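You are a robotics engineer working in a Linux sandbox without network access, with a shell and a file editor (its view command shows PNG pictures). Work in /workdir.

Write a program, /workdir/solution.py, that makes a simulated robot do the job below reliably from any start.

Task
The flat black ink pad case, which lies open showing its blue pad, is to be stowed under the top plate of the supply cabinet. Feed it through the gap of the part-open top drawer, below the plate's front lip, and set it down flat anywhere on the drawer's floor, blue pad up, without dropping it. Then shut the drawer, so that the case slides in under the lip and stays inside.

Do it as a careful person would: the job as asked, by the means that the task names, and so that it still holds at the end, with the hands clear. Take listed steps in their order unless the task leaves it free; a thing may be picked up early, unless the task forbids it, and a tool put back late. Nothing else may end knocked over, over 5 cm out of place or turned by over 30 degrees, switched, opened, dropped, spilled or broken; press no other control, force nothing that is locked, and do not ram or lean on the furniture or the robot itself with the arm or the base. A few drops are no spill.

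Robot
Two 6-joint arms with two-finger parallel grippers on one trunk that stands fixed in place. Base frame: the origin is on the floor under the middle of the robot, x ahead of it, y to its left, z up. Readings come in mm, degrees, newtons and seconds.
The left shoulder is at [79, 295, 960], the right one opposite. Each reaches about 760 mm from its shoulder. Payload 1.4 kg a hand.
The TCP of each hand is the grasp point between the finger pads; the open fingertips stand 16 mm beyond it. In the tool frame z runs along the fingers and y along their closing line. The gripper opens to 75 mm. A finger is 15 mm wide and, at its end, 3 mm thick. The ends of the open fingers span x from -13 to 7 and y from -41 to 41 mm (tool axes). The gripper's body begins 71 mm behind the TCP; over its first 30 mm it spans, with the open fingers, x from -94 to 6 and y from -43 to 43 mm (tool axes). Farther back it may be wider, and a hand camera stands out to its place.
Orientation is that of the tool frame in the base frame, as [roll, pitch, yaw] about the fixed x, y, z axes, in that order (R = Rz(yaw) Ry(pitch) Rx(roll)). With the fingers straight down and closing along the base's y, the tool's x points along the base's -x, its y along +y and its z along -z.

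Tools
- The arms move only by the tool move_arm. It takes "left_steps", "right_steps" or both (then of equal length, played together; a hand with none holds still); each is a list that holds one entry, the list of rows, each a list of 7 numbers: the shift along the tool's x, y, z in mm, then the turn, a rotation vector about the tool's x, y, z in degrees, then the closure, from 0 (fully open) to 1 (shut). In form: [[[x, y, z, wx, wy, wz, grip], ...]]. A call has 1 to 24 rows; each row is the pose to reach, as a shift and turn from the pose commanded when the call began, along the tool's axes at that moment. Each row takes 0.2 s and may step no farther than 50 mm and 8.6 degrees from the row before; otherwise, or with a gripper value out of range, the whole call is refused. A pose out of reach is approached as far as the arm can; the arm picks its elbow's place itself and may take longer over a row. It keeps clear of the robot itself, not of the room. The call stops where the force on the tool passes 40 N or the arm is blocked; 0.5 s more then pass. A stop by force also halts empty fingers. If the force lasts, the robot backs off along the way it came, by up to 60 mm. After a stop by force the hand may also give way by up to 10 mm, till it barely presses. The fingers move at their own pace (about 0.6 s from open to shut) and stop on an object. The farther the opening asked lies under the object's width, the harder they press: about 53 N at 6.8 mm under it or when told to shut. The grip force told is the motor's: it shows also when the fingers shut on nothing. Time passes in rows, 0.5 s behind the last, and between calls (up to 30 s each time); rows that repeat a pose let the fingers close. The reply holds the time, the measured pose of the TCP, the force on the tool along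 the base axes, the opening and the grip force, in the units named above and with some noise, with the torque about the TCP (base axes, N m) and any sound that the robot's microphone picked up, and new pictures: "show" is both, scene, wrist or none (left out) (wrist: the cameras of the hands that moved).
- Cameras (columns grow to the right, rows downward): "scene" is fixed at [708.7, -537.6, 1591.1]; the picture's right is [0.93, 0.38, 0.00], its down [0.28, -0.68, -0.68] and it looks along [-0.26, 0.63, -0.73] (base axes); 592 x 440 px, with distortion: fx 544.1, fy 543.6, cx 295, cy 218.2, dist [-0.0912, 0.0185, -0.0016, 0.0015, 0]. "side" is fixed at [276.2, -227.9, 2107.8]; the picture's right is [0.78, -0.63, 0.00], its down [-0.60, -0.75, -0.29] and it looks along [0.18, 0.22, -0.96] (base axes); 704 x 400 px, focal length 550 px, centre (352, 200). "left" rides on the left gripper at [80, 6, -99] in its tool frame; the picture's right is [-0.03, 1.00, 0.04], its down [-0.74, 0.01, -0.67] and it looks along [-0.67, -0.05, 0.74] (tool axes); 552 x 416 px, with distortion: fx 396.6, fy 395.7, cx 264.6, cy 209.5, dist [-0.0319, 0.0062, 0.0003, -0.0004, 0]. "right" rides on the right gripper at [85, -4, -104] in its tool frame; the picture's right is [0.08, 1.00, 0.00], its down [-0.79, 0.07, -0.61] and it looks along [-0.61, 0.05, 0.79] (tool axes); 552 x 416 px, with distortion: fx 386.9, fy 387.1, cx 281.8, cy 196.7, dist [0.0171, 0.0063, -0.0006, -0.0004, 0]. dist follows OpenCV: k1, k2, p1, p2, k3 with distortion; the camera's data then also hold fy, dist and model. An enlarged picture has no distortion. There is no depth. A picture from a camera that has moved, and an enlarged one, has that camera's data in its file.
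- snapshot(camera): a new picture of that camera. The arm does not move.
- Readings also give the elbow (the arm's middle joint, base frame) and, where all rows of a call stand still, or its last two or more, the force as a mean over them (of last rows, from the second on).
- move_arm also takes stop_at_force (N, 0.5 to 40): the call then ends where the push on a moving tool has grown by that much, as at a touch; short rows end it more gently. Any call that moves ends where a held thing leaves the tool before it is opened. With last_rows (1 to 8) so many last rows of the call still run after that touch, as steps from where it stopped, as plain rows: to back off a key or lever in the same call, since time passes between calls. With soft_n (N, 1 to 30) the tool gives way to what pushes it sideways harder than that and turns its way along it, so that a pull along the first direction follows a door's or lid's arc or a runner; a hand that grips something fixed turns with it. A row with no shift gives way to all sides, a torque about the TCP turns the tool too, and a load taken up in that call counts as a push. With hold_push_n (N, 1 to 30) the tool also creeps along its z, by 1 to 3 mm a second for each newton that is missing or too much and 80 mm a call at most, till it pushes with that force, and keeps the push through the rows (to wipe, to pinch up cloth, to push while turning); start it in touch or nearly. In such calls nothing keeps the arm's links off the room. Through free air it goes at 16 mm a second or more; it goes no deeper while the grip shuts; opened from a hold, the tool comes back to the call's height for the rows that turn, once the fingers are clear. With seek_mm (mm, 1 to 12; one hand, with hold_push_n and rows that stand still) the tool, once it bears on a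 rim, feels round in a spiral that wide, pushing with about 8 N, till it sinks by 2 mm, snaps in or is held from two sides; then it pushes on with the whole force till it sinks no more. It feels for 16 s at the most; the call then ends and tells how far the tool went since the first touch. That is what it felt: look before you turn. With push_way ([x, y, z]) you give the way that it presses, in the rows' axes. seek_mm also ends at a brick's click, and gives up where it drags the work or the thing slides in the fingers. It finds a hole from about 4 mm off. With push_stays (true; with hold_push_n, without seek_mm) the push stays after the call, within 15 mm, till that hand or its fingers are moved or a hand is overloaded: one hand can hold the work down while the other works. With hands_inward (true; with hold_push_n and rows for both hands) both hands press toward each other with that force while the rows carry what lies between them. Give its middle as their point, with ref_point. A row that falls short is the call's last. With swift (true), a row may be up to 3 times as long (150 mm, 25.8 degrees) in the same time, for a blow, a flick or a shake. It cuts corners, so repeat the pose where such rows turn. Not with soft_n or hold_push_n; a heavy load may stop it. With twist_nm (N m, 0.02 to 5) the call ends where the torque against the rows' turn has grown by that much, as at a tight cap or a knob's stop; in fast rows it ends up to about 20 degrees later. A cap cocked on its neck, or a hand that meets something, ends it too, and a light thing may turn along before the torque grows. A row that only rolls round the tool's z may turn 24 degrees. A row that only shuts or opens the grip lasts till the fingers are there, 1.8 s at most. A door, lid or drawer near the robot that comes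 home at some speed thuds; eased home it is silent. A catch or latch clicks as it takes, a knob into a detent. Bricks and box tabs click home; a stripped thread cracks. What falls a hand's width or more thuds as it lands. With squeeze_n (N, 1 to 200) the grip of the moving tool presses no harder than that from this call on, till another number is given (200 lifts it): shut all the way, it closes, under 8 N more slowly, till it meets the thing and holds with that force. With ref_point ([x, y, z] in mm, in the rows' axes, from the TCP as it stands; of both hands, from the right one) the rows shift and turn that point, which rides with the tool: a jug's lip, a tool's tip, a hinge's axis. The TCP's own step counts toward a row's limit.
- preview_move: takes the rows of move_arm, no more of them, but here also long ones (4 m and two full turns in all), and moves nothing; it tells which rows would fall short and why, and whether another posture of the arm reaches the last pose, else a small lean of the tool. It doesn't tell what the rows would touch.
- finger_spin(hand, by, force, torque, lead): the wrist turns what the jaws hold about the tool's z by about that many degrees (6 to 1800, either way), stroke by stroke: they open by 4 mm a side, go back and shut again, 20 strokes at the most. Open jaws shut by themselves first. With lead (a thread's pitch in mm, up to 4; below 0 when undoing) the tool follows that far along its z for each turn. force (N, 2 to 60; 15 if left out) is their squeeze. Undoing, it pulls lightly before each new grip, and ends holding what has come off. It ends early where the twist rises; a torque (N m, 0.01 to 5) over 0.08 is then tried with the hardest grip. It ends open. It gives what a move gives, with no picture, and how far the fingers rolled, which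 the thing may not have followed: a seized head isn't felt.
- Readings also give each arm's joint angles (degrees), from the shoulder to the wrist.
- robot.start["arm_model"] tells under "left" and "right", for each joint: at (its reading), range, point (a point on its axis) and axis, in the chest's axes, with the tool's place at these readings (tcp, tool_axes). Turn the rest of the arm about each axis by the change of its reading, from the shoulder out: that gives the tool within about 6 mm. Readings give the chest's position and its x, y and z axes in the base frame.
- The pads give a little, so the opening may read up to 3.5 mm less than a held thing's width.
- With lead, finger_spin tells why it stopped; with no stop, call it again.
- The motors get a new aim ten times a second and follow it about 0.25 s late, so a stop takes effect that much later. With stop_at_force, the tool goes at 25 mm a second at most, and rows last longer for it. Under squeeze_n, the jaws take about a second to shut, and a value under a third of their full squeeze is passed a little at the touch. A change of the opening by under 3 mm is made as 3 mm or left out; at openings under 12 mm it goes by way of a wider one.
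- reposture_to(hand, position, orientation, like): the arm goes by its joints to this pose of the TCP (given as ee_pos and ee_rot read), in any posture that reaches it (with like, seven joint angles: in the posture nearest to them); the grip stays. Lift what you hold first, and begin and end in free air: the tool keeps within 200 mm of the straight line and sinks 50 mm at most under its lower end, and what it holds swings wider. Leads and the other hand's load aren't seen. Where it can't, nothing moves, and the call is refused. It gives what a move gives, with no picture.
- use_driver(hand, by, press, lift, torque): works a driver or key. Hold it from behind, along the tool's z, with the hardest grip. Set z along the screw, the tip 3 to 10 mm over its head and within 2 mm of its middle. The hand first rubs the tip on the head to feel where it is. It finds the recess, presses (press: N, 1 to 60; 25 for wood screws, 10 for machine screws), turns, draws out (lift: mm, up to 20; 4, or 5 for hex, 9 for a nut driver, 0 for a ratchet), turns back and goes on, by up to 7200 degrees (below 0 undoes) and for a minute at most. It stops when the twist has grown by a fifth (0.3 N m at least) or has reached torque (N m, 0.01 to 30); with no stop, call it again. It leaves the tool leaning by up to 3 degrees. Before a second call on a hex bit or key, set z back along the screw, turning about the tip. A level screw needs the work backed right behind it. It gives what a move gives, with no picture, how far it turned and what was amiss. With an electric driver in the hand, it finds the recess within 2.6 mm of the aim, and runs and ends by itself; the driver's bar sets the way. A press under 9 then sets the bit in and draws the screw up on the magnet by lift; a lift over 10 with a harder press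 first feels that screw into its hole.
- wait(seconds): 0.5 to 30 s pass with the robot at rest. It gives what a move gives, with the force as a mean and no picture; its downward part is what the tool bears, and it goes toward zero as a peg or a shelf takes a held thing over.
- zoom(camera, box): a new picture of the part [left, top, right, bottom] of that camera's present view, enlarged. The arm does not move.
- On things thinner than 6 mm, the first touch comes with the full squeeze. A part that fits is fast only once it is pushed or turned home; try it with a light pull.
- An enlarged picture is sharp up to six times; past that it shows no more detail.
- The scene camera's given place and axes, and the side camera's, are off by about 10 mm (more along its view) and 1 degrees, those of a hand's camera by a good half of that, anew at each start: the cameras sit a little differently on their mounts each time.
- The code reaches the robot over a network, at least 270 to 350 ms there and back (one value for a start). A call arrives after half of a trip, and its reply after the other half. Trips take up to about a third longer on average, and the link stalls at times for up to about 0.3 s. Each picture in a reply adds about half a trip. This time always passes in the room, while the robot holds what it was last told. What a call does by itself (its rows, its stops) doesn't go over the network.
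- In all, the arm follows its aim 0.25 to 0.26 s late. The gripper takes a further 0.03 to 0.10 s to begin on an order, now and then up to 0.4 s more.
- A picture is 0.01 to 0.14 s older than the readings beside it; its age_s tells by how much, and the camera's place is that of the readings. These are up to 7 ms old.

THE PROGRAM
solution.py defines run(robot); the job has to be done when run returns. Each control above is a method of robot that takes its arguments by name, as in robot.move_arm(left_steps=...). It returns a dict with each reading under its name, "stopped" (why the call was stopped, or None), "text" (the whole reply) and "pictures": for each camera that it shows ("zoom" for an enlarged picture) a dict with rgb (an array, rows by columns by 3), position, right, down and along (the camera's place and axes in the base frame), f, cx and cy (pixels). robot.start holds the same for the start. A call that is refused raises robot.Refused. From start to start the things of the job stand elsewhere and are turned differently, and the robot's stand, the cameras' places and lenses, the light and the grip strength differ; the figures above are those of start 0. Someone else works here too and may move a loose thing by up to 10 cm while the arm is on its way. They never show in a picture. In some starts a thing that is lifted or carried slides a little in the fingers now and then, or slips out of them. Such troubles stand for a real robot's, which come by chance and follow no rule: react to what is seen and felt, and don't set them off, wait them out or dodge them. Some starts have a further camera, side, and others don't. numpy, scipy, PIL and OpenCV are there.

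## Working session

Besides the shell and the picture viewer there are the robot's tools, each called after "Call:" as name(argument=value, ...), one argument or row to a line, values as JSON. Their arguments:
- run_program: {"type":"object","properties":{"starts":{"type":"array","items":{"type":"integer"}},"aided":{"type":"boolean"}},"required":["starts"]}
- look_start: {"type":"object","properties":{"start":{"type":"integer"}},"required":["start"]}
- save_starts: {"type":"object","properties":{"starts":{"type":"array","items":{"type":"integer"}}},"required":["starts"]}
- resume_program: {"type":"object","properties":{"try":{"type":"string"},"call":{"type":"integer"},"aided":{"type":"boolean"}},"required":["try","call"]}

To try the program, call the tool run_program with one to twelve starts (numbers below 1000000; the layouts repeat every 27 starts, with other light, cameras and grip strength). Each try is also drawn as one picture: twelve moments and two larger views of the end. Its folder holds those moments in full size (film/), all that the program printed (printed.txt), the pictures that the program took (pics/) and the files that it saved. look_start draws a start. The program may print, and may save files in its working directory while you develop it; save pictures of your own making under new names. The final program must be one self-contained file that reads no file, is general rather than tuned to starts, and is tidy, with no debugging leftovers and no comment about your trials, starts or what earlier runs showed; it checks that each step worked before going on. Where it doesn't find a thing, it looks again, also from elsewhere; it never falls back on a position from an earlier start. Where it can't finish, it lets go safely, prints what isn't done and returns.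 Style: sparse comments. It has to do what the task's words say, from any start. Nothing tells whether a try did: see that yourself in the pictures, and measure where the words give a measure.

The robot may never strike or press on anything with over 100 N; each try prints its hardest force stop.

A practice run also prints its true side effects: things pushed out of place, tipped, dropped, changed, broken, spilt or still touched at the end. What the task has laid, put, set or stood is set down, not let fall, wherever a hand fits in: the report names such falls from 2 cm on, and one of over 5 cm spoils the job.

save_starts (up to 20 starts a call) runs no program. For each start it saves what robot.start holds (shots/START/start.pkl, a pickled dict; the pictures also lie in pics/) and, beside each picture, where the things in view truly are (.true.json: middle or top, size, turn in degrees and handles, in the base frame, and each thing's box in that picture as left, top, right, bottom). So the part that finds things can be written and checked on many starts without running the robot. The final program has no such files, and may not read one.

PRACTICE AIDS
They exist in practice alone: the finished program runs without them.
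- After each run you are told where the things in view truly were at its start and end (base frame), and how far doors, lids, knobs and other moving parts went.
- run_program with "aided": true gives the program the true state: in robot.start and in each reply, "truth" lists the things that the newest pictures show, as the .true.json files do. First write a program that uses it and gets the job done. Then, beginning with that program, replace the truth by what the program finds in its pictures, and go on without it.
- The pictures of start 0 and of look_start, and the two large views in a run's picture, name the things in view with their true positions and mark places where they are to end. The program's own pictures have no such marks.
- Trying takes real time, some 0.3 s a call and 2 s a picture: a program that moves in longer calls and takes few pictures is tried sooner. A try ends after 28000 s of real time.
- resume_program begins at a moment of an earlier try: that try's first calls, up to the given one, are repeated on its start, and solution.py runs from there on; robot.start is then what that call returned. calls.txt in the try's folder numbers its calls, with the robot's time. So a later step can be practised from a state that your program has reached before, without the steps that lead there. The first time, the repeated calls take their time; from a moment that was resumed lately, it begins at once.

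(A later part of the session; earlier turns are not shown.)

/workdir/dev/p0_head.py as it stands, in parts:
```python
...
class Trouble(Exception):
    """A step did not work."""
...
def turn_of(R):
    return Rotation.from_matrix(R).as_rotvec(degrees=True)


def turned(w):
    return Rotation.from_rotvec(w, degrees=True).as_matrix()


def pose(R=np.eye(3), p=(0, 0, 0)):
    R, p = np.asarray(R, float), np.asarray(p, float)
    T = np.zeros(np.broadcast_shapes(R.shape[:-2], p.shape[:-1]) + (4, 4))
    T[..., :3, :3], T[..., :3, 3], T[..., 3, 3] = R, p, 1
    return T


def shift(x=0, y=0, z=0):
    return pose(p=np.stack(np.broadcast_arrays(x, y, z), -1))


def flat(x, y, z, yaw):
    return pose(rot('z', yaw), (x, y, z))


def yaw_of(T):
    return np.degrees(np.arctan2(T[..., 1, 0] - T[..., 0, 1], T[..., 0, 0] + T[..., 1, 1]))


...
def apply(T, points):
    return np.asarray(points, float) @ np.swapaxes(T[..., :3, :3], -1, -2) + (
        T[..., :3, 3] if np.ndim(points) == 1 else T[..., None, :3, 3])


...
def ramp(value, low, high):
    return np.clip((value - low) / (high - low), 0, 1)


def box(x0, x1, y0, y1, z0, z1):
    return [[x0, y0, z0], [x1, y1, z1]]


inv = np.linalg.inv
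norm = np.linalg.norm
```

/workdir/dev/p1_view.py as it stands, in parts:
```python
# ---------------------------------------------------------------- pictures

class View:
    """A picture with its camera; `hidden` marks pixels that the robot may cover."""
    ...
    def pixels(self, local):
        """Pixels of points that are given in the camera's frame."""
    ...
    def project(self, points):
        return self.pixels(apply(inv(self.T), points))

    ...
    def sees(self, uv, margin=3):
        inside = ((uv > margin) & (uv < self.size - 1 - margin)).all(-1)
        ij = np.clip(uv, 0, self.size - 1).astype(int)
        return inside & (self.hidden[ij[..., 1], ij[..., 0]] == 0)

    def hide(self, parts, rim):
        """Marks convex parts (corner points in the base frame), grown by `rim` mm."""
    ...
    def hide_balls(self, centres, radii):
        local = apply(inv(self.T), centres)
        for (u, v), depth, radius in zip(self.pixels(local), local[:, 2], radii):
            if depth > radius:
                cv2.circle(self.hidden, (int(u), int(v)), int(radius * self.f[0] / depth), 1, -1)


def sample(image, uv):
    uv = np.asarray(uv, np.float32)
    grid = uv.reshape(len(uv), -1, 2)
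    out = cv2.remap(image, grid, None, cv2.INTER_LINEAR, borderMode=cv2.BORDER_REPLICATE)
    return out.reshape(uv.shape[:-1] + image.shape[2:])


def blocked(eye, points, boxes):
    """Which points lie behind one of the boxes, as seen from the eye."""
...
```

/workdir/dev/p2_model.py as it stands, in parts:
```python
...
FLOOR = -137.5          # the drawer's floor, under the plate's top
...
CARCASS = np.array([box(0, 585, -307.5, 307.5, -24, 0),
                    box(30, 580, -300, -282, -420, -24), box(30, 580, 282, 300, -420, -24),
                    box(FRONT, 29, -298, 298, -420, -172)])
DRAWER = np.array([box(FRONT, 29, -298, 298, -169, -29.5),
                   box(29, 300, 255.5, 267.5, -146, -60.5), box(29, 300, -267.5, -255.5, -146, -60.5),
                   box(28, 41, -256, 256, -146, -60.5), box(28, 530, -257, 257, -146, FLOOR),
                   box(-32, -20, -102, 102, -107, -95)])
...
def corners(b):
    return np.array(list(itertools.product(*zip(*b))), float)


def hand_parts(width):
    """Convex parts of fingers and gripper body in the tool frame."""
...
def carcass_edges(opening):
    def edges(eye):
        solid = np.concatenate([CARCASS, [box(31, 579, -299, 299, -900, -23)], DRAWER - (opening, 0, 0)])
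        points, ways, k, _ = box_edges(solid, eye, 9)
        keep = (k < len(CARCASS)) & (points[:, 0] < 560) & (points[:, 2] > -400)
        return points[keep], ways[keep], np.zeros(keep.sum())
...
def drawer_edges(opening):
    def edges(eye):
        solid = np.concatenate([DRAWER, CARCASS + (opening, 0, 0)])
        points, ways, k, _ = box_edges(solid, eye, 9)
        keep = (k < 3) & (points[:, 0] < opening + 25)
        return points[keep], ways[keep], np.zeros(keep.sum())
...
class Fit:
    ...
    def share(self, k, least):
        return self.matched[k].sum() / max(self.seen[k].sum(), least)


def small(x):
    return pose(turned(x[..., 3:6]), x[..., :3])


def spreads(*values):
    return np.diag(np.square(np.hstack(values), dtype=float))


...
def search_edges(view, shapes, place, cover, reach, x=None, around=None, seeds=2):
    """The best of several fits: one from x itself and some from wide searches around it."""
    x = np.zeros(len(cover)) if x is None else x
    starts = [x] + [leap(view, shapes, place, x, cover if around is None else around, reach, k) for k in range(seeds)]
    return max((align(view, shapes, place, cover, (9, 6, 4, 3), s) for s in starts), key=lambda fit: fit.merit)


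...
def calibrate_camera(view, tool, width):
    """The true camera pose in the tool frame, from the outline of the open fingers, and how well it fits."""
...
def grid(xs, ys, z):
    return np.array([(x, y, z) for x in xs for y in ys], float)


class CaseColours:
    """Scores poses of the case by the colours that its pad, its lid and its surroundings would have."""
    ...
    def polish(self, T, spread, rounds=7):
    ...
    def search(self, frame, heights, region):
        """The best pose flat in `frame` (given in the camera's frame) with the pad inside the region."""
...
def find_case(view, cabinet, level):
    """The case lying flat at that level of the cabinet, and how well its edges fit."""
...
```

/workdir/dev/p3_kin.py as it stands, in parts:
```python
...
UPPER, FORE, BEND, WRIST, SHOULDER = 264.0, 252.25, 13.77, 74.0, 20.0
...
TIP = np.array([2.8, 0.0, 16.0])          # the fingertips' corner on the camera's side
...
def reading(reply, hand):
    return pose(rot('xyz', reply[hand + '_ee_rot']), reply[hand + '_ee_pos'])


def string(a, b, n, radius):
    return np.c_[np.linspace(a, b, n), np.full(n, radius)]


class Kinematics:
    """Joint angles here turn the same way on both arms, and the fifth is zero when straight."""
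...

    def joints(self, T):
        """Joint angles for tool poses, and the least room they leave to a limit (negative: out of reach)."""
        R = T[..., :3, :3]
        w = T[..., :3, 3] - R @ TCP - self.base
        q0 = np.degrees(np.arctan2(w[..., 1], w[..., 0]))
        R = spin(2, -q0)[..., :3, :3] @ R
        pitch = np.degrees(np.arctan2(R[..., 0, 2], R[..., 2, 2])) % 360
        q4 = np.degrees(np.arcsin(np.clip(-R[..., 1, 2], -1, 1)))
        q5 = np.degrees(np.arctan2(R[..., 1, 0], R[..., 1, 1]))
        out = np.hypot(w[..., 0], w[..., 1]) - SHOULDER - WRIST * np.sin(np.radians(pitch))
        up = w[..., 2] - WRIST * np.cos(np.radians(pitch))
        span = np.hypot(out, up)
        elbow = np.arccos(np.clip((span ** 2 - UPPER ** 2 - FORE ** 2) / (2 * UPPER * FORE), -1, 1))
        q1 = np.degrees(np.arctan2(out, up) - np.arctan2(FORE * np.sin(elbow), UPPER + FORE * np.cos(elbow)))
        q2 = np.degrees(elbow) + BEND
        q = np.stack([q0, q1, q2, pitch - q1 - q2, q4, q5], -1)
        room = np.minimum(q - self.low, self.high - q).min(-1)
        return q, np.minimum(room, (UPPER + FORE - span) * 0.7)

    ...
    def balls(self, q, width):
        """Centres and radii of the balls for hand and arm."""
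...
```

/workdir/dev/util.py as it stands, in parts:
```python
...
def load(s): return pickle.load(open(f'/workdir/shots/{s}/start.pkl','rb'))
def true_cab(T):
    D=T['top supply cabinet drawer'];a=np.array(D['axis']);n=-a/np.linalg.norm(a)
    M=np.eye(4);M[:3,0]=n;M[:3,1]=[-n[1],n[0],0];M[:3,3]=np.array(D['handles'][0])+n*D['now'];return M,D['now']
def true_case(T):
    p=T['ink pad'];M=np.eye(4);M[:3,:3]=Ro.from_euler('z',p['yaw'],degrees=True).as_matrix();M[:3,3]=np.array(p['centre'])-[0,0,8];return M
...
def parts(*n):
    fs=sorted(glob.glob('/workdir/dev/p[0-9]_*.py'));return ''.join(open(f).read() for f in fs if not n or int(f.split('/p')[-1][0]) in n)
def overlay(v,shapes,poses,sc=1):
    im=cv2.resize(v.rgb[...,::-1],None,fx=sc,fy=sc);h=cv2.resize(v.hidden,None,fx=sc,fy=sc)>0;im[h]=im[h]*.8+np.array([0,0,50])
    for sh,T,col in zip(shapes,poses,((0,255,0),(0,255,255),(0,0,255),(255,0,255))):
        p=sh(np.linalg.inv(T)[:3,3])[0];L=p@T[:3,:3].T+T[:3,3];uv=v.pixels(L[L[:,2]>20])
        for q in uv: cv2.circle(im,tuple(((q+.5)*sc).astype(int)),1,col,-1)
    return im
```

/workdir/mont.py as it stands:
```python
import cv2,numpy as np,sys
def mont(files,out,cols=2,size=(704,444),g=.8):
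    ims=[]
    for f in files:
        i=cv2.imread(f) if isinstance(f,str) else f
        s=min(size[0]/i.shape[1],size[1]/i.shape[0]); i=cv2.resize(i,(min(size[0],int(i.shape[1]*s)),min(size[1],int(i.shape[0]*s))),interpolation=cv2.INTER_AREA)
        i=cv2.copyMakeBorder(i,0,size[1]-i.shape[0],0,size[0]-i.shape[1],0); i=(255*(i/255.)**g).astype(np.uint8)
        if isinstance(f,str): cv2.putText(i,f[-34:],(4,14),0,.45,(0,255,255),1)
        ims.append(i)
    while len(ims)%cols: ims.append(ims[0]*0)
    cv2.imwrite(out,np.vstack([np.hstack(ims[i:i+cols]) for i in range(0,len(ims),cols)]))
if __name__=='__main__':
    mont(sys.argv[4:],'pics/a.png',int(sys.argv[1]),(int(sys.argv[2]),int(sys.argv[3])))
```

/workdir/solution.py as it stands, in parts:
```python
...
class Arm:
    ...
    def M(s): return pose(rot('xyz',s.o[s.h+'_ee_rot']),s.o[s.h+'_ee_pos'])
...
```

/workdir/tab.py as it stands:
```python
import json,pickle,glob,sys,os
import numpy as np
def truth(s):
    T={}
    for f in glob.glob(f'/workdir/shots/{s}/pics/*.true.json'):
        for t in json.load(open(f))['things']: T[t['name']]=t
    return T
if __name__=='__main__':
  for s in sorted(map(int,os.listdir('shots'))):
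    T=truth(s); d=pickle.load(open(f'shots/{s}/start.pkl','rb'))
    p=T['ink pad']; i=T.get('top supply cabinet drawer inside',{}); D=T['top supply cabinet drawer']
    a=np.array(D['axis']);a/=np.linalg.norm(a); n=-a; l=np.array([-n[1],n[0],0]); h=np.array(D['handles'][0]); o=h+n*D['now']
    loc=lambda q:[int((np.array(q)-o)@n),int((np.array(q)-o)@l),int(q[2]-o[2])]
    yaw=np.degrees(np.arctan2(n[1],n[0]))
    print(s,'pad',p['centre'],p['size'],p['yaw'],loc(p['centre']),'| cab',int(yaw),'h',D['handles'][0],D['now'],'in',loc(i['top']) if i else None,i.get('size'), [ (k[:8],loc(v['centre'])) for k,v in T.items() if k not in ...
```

```bash
cd /workdir/dev && cat >> p2_model.py <<'EOF'


def find_clutter(view, cabinet, opening, level, case):
    """Boxes around the other things that stand on the plate (level 0) or on the drawer's floor."""
    cell = 4
    xs = np.arange(10, 420, cell) if level == 0 else np.arange(55 - opening, 160, cell)
    ys = np.arange(-296, 297, cell) if level == 0 else np.arange(-244, 245, cell)
    frame = inv(view.T) @ cabinet
    points, eye = grid(xs, ys, level + 1), inv(frame)[:3, 3]
    solids = np.concatenate([CARCASS, (DRAWER - (opening, 0, 0))[[0, 1, 2, 3, 5]]]) + [(-5, -5, -5), (5, 5, 0)]
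    seen = view.sees(view.pixels(apply(frame, points))) & ~blocked(eye, points, solids)
    if case is not None:
        seen &= ~blocked(apply(inv(case), eye), apply(inv(case), points), np.array([box(-66, 66, -83, 83, -9, 22)]))
    if seen.sum() < 200:
        return []
    hue = cv2.GaussianBlur(view.log @ np.float32([0.6, 0.4, -1]), (0, 0), 1.2)
    hue -= np.median(sample(hue, view.pixels(apply(frame, points[seen]))))
    boxes, column = [], seen
    for height in (2, 14) if level else (2, 25, 50, 75):
        column = column & (np.abs(sample(hue, view.pixels(apply(frame, points + (0, 0, height))))) > 0.09)
        labels, _ = ndimage.label(ndimage.binary_closing(np.pad(column.reshape(len(xs), -1), 4), iterations=3))
        for k, (i, j) in enumerate(ndimage.find_objects(labels[4:-4, 4:-4])):
            if (labels == k + 1).sum() >= (16 if height == 2 else 2):
                boxes.append(box(xs[i][0] - 6, xs[i][-1] + 6, ys[j][0] - 6, ys[j][-1] + 6, level, level + height + 25))
    return boxes
EOF
cat > v_clut.py <<'EOF'
from util import *
exec(parts(0,1,2,3))
R=pickle.load(open('cab.pkl','rb'));print(len(R))
ims=[]
for r in R:
    s,c=r[:2]
    if s not in eval(sys.argv[1]) or c!=sys.argv[2]: continue
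    d=load(s);v=View(d['pictures'][c])
    for h in('left','right'):
        k=Kinematics(d,h);b,rr=k.balls(k.joints(reading(d,h))[0],75);v.hide_balls(b,rr+16)
    T,op=r[8:10];K,q=find_case(v,T,0)
    im=overlay(v,[],[]).copy()
    for lv in(0,FLOOR):
        for b in find_clutter(v,T,op,lv,K if q>.4 else None):
            uv=v.project(apply(T,corners(b))).astype(int)
            for i in range(8):
                for m in(1,2,4):
                    if not i&m: cv2.line(im,tuple(uv[i]),tuple(uv[i|m]),(0,255,0) if lv else (0,0,255))
    cv2.putText(im,str(s),(5,25),0,.9,(0,255,255),2);ims.append(im)
mont(ims,'../pics/a.png',5,(400,297))
EOF
python3 v_clut.py "range(20)" scene
```

```text
200
```

View /workdir/pics/a.png

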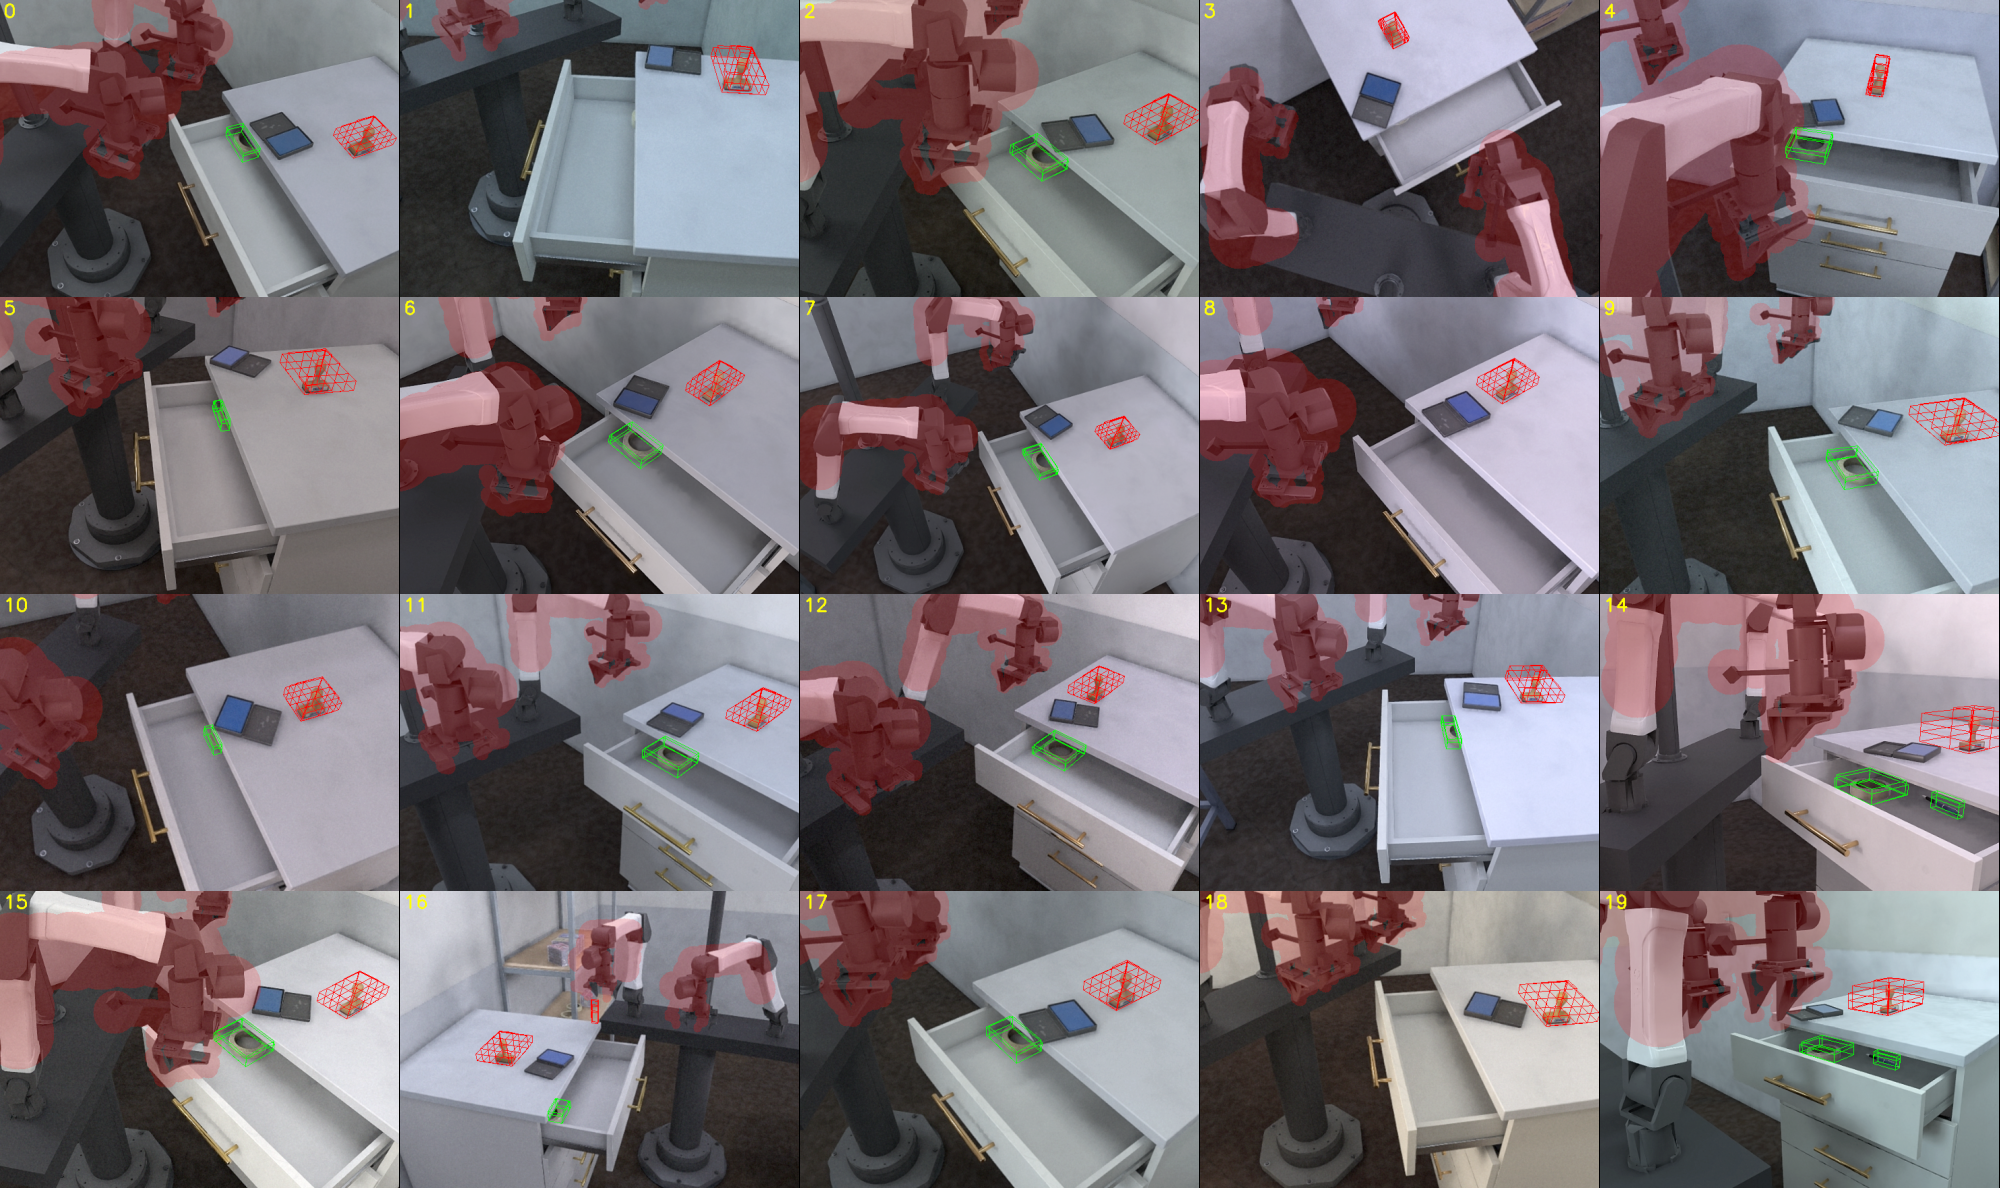

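```bash
cd /workdir/dev && cat > v_room.py <<'EOF'
from util import *
exec(parts(0,1,2,3))
ims=[]
for s,c in((7,'scene'),(12,'scene'),(13,'scene'),(3,'scene'),(41,'scene'),(11,'side'),(16,'side'),(0,'side'),(41,'side'),(21,'side')):
    d=load(s);v=View(d['pictures'][c]);M,o=true_cab(truth(s));M=M@shift(26,0,101.3)
    t=np.arange(1200,-1200,-6.);P=np.stack(np.broadcast_arrays(t[:,None],t,-M[2,3]),-1)
    uv=v.project(apply(M,P));im=(sample(v.rgb,uv)*v.sees(uv)[...,None])[...,::-1].astype(np.uint8).copy()
    im[::50,:]=im[::50,:]//2+[0,100,0];im[:,::50]=im[:,::50]//2+[0,100,0]
    b=apply(inv(M),[(60,300,0),(60,-300,0)])
    for p in b: cv2.circle(im,(int(200-p[1]/6),int(200-p[0]/6)),4,(0,0,255),-1)
    cv2.rectangle(im,(149,103),(251,200),(255,0,0));cv2.putText(im,f'{s}{c}',(5,25),0,.7,(0,255,255),2);ims.append(im)
mont(ims,'../pics/a.png',5,(400,400))
EOF
python3 v_room.py
```

```text
(no output)
```

View /workdir/pics/a.png

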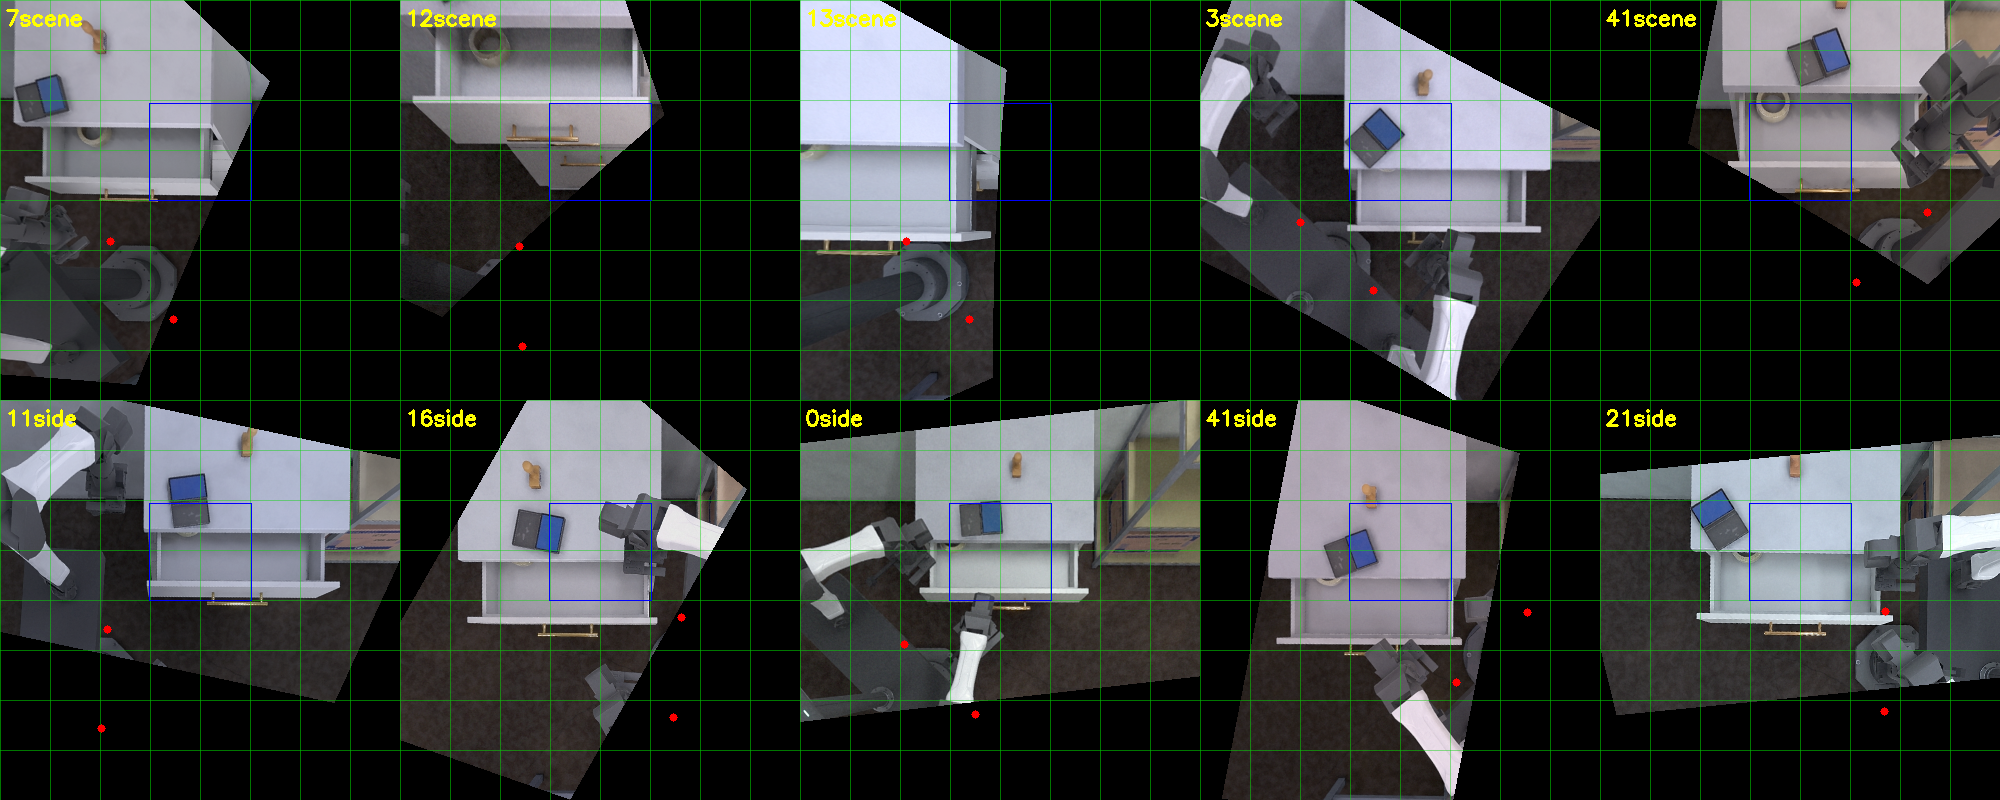

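```bash
cd /workdir/dev && python3 - <<'EOF'
s=open('p3_kin.py').read()
s=s.replace('''    def joints(self, T):
        """Joint angles for tool poses, and the least room they leave to a limit (negative: out of reach)."""''','''    def joints(self, T, offsets=np.zeros(6)):
        """Joint readings for tool poses, and the least room they leave to a limit (negative: out of reach)."""''')
s=s.replace('''q4, q5], -1)
        room = np.minimum(q - self.low, self.high - q).min(-1)
        return q, np.minimum(room, (UPPER + FORE - span) * 0.7)''','''q4, q5], -1) - offsets
        room = np.minimum(q - self.low, self.high - q).min(-1)
        return q, np.minimum(room, (UPPER + FORE - 3 - span) * 0.6)''')
open('p3_kin.py','w').write(s)
EOF
cat > p4_arm.py <<'EOF'


# ---------------------------------------------------------------- the room and the arms in it

SURROUNDINGS = np.array([box(590, 900, -2000, 2000, -900, 1500), box(170, 600, -2000, -500, -900, 1500)])
CASE_BALLS = np.vstack([string((x, y0, z), (x, y1, z), 5, r) for x in (-50, -25, 0, 25, 50)
                        for y0, y1, z, r in ((-66, -7, 8, 8), (7, 68, 4, 5))])
OPEN, PINCH = 75.0, 26.0


def clearance(centres, radii, boxes):
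    least = np.full(centres.shape[:-1], np.inf, np.float32)
    centres = np.moveaxis(centres, -1, 0).astype(np.float32)
    for low, high in np.float32(boxes):
        gaps = [np.maximum(np.maximum(a - c, c - b), 0) for a, b, c in zip(low, high, centres)]
        least = np.minimum(least, sum(g * g for g in gaps))
    return (np.sqrt(least) - radii).min(-1)


def between(A, B, step=12):
    """Poses on the straight way from A (left out) to B."""
    way, turn = B[:3, 3] - A[:3, 3], turn_of(B[:3, :3] @ A[:3, :3].T)
    t = np.linspace(0, 1, 2 + int(max(norm(way), 3 * norm(turn)) / step))[1:, None]
    return pose(turned(t * turn) @ A[:3, :3], A[:3, 3] + t * way)


def laid(T, level):
    return flat(T[0, 3], T[1, 3], level, yaw_of(T))


def error_of(T):
    return np.r_[T[:3, 3], turn_of(T[:3, :3])]


class Room:
    """What is known of the cabinet. T is its pose in the base frame; all else is in its own frame."""

    def __init__(self, T, opening):
        self.T, self.opening = T, opening
        self.case = None
        self.clutter = {0: [], FLOOR: []}

    def solids(self, opening=None):
        drawer = DRAWER - (self.opening if opening is None else opening, 0, 0)
        return np.array([*CARCASS, *drawer, *SURROUNDINGS, *self.clutter[0], *self.clutter[FLOOR]])


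class Arm:
    """An arm in the cabinet's frame.

    The readings are off by joint offsets, and the cabinet's pose by the fixed camera's error; a Kalman
    filter learns both from the hand camera's pictures.
    """

    def __init__(self, robot, hand, room):
        self.robot, self.hand, self.room = robot, hand, room
        self.kin = Kinematics(robot.start, hand)
        self.errors = np.zeros(12)
        self.cover = spreads(1.5, 2, 2.5, 3, 1.8, 2.2, 14, 14, 14, 0.7, 0.7, 1.2)
        self.q = self.kin.joints(reading(robot.start, hand))[0]
        self.calibration = 0
        self.held = None            # the case's pose in the tool frame
        self.note(robot.start)
        self.asked = OPEN

    def note(self, reply):
        q = self.kin.joints(reading(reply, self.hand))[0]
        travel = np.abs(q - self.q)
        self.cover = self.cover + spreads(0.25 * ramp(travel, 0, 4) + 0.008 * travel, [0.3] * 3, [0] * 3)
        self.q, self.width = q, reply[self.hand + '_width']
        self.force = self.room.T[:3, :3].T @ reply[self.hand + '_ft_force']

    def origin(self, errors=None):
        """The base frame."""
        return small((self.errors if errors is None else errors)[6:]) @ inv(self.room.T)

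    def tool(self, errors=None):
        errors = self.errors if errors is None else errors
        return self.origin(errors) @ self.kin.tool(self.q + errors[:6])

    def joints(self, T):
        return self.kin.joints(inv(self.origin()) @ T, self.errors[:6])

    def bearing(self, point):
        return np.degrees(np.arctan2(*(point - apply(self.origin(), self.kin.base))[1::-1]))

    def strain(self, T, width, held=None, solids=None, margin=12, skip=0):
        """A cost of tool poses that grows near joint limits and solids; `skip` leaves out fingertip balls."""
        q, room = self.joints(T)
        cost, fits = np.full(room.shape, np.inf), room > 0
        if fits.any():
            solids = self.room.solids() if solids is None else solids
            centres, radii = self.kin.balls(q[fits] + self.errors[:6], width)
            clear = clearance(apply(self.origin(), centres[:, skip:]), radii[skip:], solids)
            if held is not None:
                clear = np.minimum(clear, clearance(apply(T[fits] @ held, CASE_BALLS[:, :3]), CASE_BALLS[:, 3], solids))
            cost[fits] = np.where(clear > 2, np.exp(3 - 3 * clear / margin) + np.exp((5 - room[fits]) / 3), np.inf)
        return cost

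    # ------------------------------------------------------------ moving

    def send(self, rows, **options):
        rows = [[*map(float, row), 1 - self.asked / OPEN] for row in rows]
        reply = self.robot.move_arm(**{self.hand + '_steps': [rows]}, **options)
        self.note(reply)
        return reply['stopped']

    def follow(self, path, pace=30):
        """Moves through tool poses, by at most `pace` mm in a row."""
        aims = np.array([self.kin.tool(self.q), *self.kin.tool(self.joints(np.array(path))[0])])
        aims = np.concatenate([aims[:1], *(between(A, B, 1) for A, B in zip(aims, aims[1:]))])
        steps = inv(aims[:-1]) @ aims[1:]
        due = np.cumsum(np.maximum(norm(steps[:, :3, 3], axis=1) / pace,
                                   norm(turn_of(steps[:, :3, :3]), axis=1) / min(7, pace / 3)))
        count = max(1, int(np.ceil(due[-1])))
        aims = aims[1:][np.searchsorted(due, np.arange(1, count + 1) / count * due[-1] - 1e-9)]
        last = self.kin.tool(self.q)
        for part in np.array_split(aims, -(-count // 24)):
            stopped = self.send([error_of(T) for T in inv(last) @ part])
            last = part[-1]
            if self.held is not None and self.width < 0.8:
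                self.held = None
                raise Trouble('the case slipped out of the fingers')
            if stopped:
                raise Trouble(f'the arm was stopped ({stopped})')

    def settle(self, T, within=1.5, pace=10):
        """Goes straight to T and takes up what the joints' friction leaves."""
        for _ in range(4):
            miss = error_of(inv(self.tool()) @ T)
            if norm(miss[:3]) < within and norm(miss[3:]) < within * 0.6:
                return
            self.follow(between(self.tool(), T), pace)

    def travel(self, goal, margin=22, pace=30):
        """Goes to a pose by the best of several ways over the things."""
        start, solids, ways = self.tool(), self.room.solids(), []
        if self.held is None and self.room.case is not None:
            outline = apply(self.room.case, corners(box(-55, 55, -72, 72, 0, 16)))
            solids = np.array([*solids, (outline.min(0), outline.max(0))])
        for height in (-np.inf, 10, 40, 60, 85, 115, 150, 190):
            A, B = (shift(z=max(0, height - T[2, 3])) @ T for T in (start, goal))
            straight = between(A, B)
            ends = self.joints(np.array([A, B]))[0] + self.errors[:6]
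            count = max(len(straight), int(np.abs(ends[1] - ends[0]).max() / 4))
            swung = self.origin() @ self.kin.tool(np.linspace(*ends, count + 1)[1:])
            for middle in (straight, swung):
                path = np.concatenate([between(start, A), middle, between(B, goal)])
                cost = self.strain(path, self.width, self.held, solids, margin) + 0.4
                cost[:2] = np.minimum(cost[:2], 30)
                ways.append((cost.sum(), path))
        cost, path = min(ways, key=lambda way: way[0])
        if cost == np.inf:
            raise Trouble('there is no free way for the arm')
        self.follow(path, pace)

    def grip(self, width):
        self.asked = width
        self.send(np.zeros((4, 6)))

    def touch_down(self, force=3):
        """Sinks until the hand or its load bears on something."""
        down = [float(v) for v in -self.tool()[2, :3]]
        for _ in range(5):
            height = self.tool()[2, 3]
            self.send(np.zeros((4, 6)), hold_push_n=force, push_way=down)
            if height - self.tool()[2, 3] < 1.5:
                return

    # ------------------------------------------------------------ looking

    def picture(self):
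        reply = self.robot.snapshot(camera=self.hand)
        self.note(reply)
        view = View(reply['pictures'][self.hand])
        if self.calibration < 0.8 and self.width > OPEN - 5:
            camera, quality = calibrate_camera(view, reading(reply, self.hand), self.width)
            if quality > max(self.calibration, 0.55):
                self.kin.camera, self.calibration = camera, quality
        view.T = self.tool() @ self.kin.camera
        view.hide([apply(self.tool(), part) for part in hand_parts(self.width)], 2 if self.calibration else 12)
        return view

    def sensitivity(self, frame):
        """How the errors move a frame as the camera sees it."""
        def seen(errors):
            return inv(self.tool(errors)) @ frame
        return np.array([error_of(inv(seen(self.errors)) @ seen(self.errors + 0.01 * e)) / 0.01 for e in np.eye(12)]).T

    def learn(self, view, J, measured, noise):
        gain = self.cover @ J.T @ inv(J @ self.cover @ J.T + noise)
        self.errors = self.errors + gain @ measured
        self.cover = self.cover - gain @ J @ self.cover
        view.T = self.tool() @ self.kin.camera

    def spot_case(self, view, level):
        """The pose in the camera's frame of the case that lies at that level, which also tells that level's plane."""
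        colours, frame = CaseColours(view), inv(view.T) @ shift(z=level)
        J = self.sensitivity(shift(*self.tool()[:2, 3], level))
        doubt = np.sqrt(np.diag(J @ self.cover @ J.T))
        spread = np.array([6, 6, doubt[2] + 2, *[doubt[3:5].max() + 0.7] * 2, 4])
        T = colours.search(frame, np.linspace(-2, 2, 5) * spread[2], ((-300, -360), (450, 360)))
        if T is None:
            return None
        T, score = colours.polish(T, spread)
        fit = search_edges(view, [case_edges], lambda x: [T @ small(x)], spreads(4, 4, 5, 3, 3, 2), 16)
        self.log('case', round(score, 2), fit.matched, fit.seen)
        if score < 0.45 or fit.share(0, 120) < 0.55:
            return None
        T = T @ small(fit.x)
        expected = laid(view.T @ T, level)
        self.learn(view, self.sensitivity(expected)[2:5], error_of(inv(expected) @ view.T @ T)[2:5],
                   4 * fit.cover[2:5, 2:5] + spreads(1, 0.7, 0.7))
        return T

    def spot_held(self, view):
        """Measures how the case sits in the fingers."""
        pinch = shift(*apply(inv(self.held), TIP))
        T = inv(self.kin.camera) @ self.held @ pinch
        fit = search_edges(view, [case_edges], lambda x: [T @ small(x) @ inv(pinch)], spreads(4, 4, 2, 4, 4, 2), 30)
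        self.log('held', fit.matched, fit.seen, fit.x)
        if fit.share(0, 80) > 0.45:
            self.held = self.held @ pinch @ small(fit.x) @ inv(pinch)
        return inv(self.kin.camera) @ self.held

    def spot_cabinet(self, view, travel):
        """Learns the errors, and the drawer's opening, from the cabinet's edges."""
        frame, opening, J = inv(view.T), self.room.opening, self.sensitivity(np.eye(4))
        cover = spreads([1] * 3, [0.1] * 3, travel)
        cover[:6, :6] += J @ self.cover @ J.T

        def place(x):
            return [frame @ small(x), frame @ small(x) @ shift(-opening - x[6])]

        fit = search_edges(view, [carcass_edges(opening), drawer_edges(opening)], place, cover, 70, seeds=4)
        self.log('cabinet', fit.matched, fit.seen, fit.x, round(fit.surprise, 1))
        if fit.share([0, 1], 50) < 0.55 or fit.surprise > 40:
            return False
        gain = self.cover @ J.T @ inv(cover[:6, :6])
        self.errors = self.errors + gain @ fit.x[:6]
        self.cover = self.cover - gain @ (cover - fit.cover)[:6, :6] @ gain.T
        self.room.opening += fit.x[6]
        view.T = self.tool() @ self.kin.camera
        return True

    def look(self, level=None, travel=3):
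        """Takes a picture and learns from it. Returns it, whether the cabinet fitted, and the case at `level`."""
        view, case = self.picture(), None
        if self.held is not None:
            case = self.spot_held(view)
        elif level is not None:
            case = self.spot_case(view, level)
        if case is not None:
            view.hide([apply(view.T @ case, corners(box(-55, 55, -72, 72, 0, 16)))], 3)
        fitted = self.spot_cabinet(view, travel)
        return view, fitted, None if case is None else view.T @ case

    def log(self, *a):
        pass
EOF
cat > t_ekf.py <<'EOF'
from util import *
exec(parts(0,1,2,3,4))
import time
run=sys.argv[1];s=int(run.split('start')[1]);Z=[z for z in pickle.load(open(f'../runs/{run}/z.pkl','rb')) if isinstance(z,dict) and ({'left','right'}&set(z.get('pictures',{})))]
class Rb: pass
rb=Rb();rb.start=load(s);r=[r for r in pickle.load(open('cab.pkl','rb')) if r[:2]==(s,'scene')][0]
h=list(Z[0]['pictures'])[0];ims=[];fresh=len(sys.argv)>2
M,o=true_cab(truth(s));M=M@shift(26,0,101.3);a=None
for z in Z:
    if a is None or fresh:
        room=Room(flat(*r[8][:3,3],yaw_of(r[8])),r[9]);a=Arm(rb,h,room);a.log=lambda *x:print(*x,end=' ')
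    rb.snapshot=lambda camera:z;t=time.time()
    v,ok,K=a.look(0,5)
    T={t['name']:t for t in z['truth']};K0=inv(M)@true_case(T) if 'ink pad' in T else np.eye(4)
    print(ok,round(a.calibration,2),None if K is None else error_of(inv(K0)@K),round(room.opening-o,1),round(time.time()-t,1))
    im=overlay(v,[carcass_edges(room.opening),drawer_edges(room.opening)]+[case_edges]*(K is not None),[inv(v.T),inv(v.T)@shift(-room.opening),inv(v.T)@(K if K is not None else np.eye(4))]);ims.append(im)
print(a.errors)
mont(ims,'../pics/a.png',4,(480,362))
EOF
python3 t_ekf.py 014_start4
```

```text
case 1.49 [183] [210] cabinet [95 59] [95 59] [-26.2   7.3  -1.7   1.4   2.7  -1.4   0.6] 7.9 True 0.93 [-6.5 -5.4  0.3 -2.3 -2.   1.8] 0.8 1.0
case 1.69 [234] [249] cabinet [ 89 130] [ 92 133] [-0.4 -2.7 -0.4  0.4  0.2  0.2 -0.5] 1.3 True 0.93 [-6.9 -4.3  0.4 -0.6 -0.5  0.9] 0.3 0.6
case 1.58 [236] [251] cabinet [83 80] [85 82] [ 1.5  0.7 -1.5  0.5 -0.  -0.   0.6] 0.9 True 0.93 [-4.2 -5.   0.3 -0.7  0.3 -0.2] 0.9 0.6
case 1.64 [224] [247] cabinet [97 69] [102  69] [ 0.4 -0.6 -0.4  0.1  0.1  0.  -0.8] 0.3 True 0.93 [-4.2 -4.1  0.4 -0.6 -0.1  0.3] 0.2 0.6
case 1.55 [210] [215] cabinet [153  35] [156  36] [-0.2 -1.4 -1.   0.2  0.  -0.1 -0. ] 0.4 True 0.93 [-2.4 -2.7  1.2 -0.4  0.5 -0.1] 0.2 0.6
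case 1.7 [208] [252] cabinet [119   0] [119   0] [-0.7 -2.5 -3.2  0.6 -0.1 -0.2  0. ] 2.6 True 0.93 [-1.5  3.6  1.6 -0.3  0.6 -0.2] 0.2 0.6
case 1.62 [216] [232] cabinet [100  61] [104  61] [ 0.1  0.1 -0.1 -0.   0.4  0.2  0.2] 0.5 True 0.93 [-3.   0.2  0.1 -0.8 -0.2  0.8] 0.3 0.6
case 1.53 [217] [250] cabinet [109  24] [148  24] [-0.9  1.8 -1.4  0.4  0.1  0.3 -0. ] 1.4 True 0.93 [ 0.   1.3 -0.4 -2.   0.7 -1. ] 0.3 0.6
case 1.55 [194] [215] cabinet [ 81 125] [ 81 127] [-0.1  0.6 -1.2  0.2  0.1  0.1  0.1] 0.6 True 0.93 [-2.6  1.8  0.  -1.7  0.   0.1] 0.5 0.6
case 1.51 [211] [215] cabinet [80 70] [98 72] [-1.6  1.7 -1.6  0.3  0.  -0.2  0.4] 0.9 True 0.93 [-2.9  0.4 -0.5 -2.1  0.   0. ] 0.9 0.6
case 1.57 [215] [251] cabinet [161  26] [177  26] [ 1.  -0.9 -1.6  0.3 -0.1 -0.1  0. ] 1.3 True 0.93 [-0.7  0.7  0.  -1.2  1.1 -0.6] 0.9 0.6
case 1.34 [221] [225] cabinet [98 58] [102  61] [-1.7  0.9 -1.2  0.3  0.1 -0.1  0.2] 0.7 True 0.93 [-2.7  0.  -0.6 -1.8 -0.1  0.5] 1.1 0.6
case 1.54 [240] [247] cabinet [118  88] [148  91] [ 1.   1.3 -0.9  0.2  0.1  0.2  0.2] 0.5 True 0.93 [-2.4  0.7  0.3 -0.8  0.1  0.2] 1.2 0.7
case 1.41 [201] [205] cabinet [ 78 101] [ 78 102] [-2.9 -0.8 -0.  -0.   0.1 -0.3 -0.4] 0.5 True 0.93 [-2.8 -1.3  0.7  0.4  0.2  0.1] 0.9 0.7
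case 1.69 [236] [247] cabinet [112 115] [114 117] [ 1.7  1.3 -0.7  0.1  0.1  0.2 -0.3] 0.4 True 0.93 [-4.1  0.3  0.4 -0.7 -0.5  0.8] 0.5 0.6
case 1.44 [192] [206] cabinet [131  46] [133  48] [-1.7 -0.1 -0.4  0.1  0.1  0.  -0.4] 0.5 True 0.93 [-2.3  0.1  0.1 -1.1 -0.3  0.8] 0.1 0.7
[ 0.3  0.1  0.2 -2.7 -1.3 -0.8  2.4  8.4 -8.  -0.2 -0.1 -0.4]
```

View /workdir/pics/a.png

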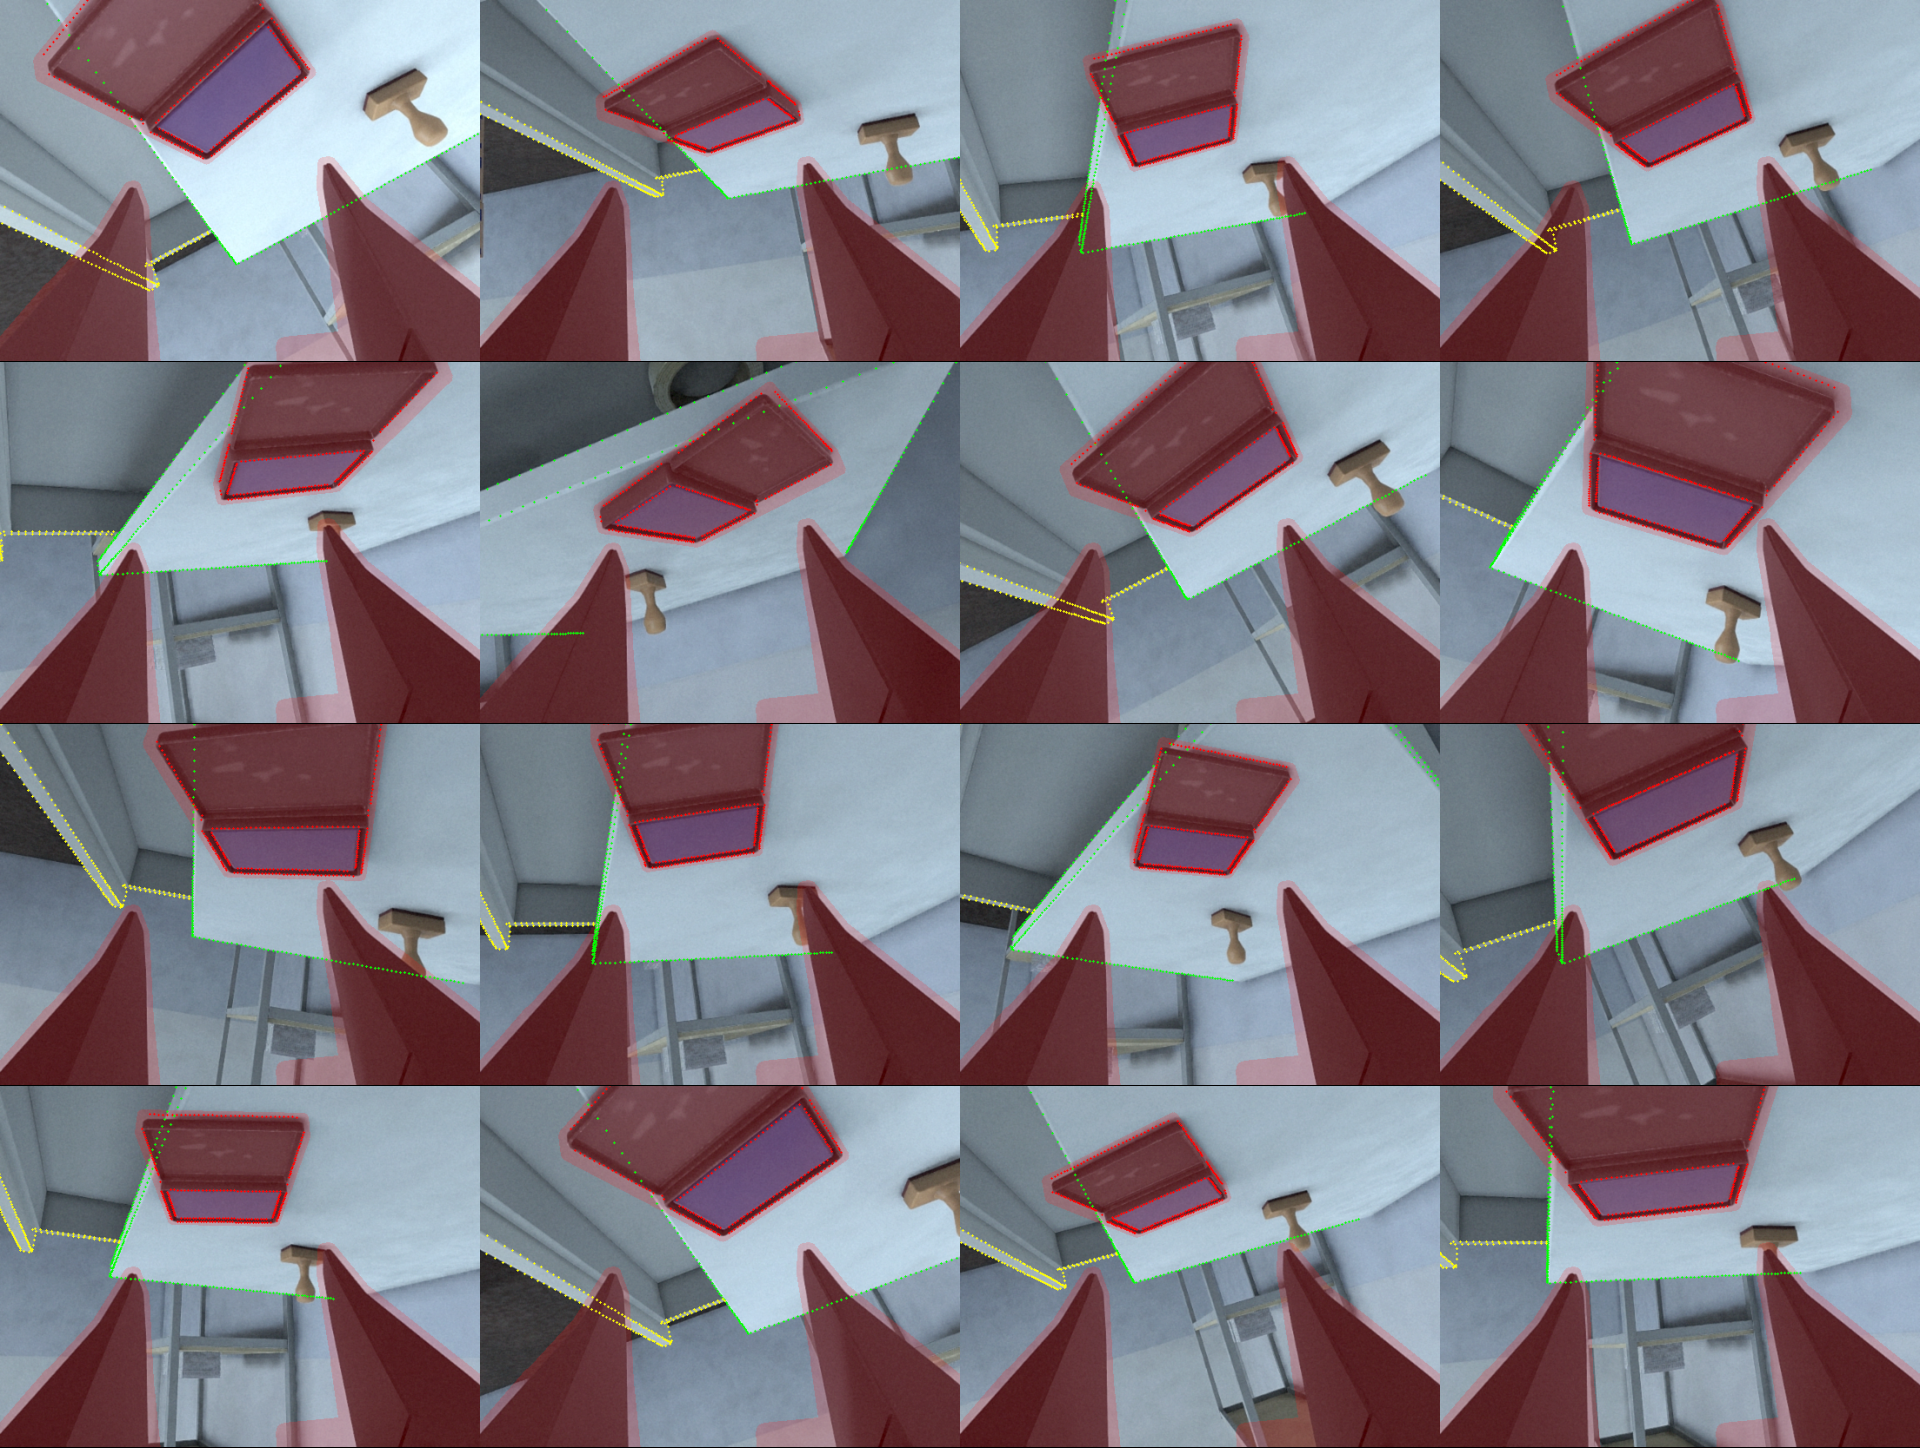

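```bash
cd /workdir/dev && cat > v_case.py <<'EOF'
from util import *
exec(parts(0,1,2,3,4))
ims=[]
for run,ks in(('014_start4',(0,6,7)),('014_start22',(0,1,2))):
  s=int(run.split('start')[1]);Z=[z for z in pickle.load(open(f'../runs/{run}/z.pkl','rb')) if isinstance(z,dict) and ({'left','right'}&set(z.get('pictures',{})))]
  class Rb: pass
  rb=Rb();rb.start=load(s);r=[r for r in pickle.load(open('cab.pkl','rb')) if r[:2]==(s,'scene')][0]
  h=list(Z[0]['pictures'])[0]
  room=Room(flat(*r[8][:3,3],yaw_of(r[8])),r[9]);a=Arm(rb,h,room)
  for k in ks:
    rb.snapshot=lambda camera:Z[k]
    v,ok,K=a.look(0,5);v.hidden[:]=0
    im=overlay(v,[case_edges],[inv(v.T)@K],2);c=(v.project(K[:3,3])*2).astype(int);x=np.clip(c[0]-330,0,1104-660);y=np.clip(c[1]-220,0,832-440)
    ims.append(im[y:y+440,x:x+660])
mont(ims,'../pics/a.png',3,(660,440),.6)
EOF
python3 v_case.py
```

```text
(no output)
```

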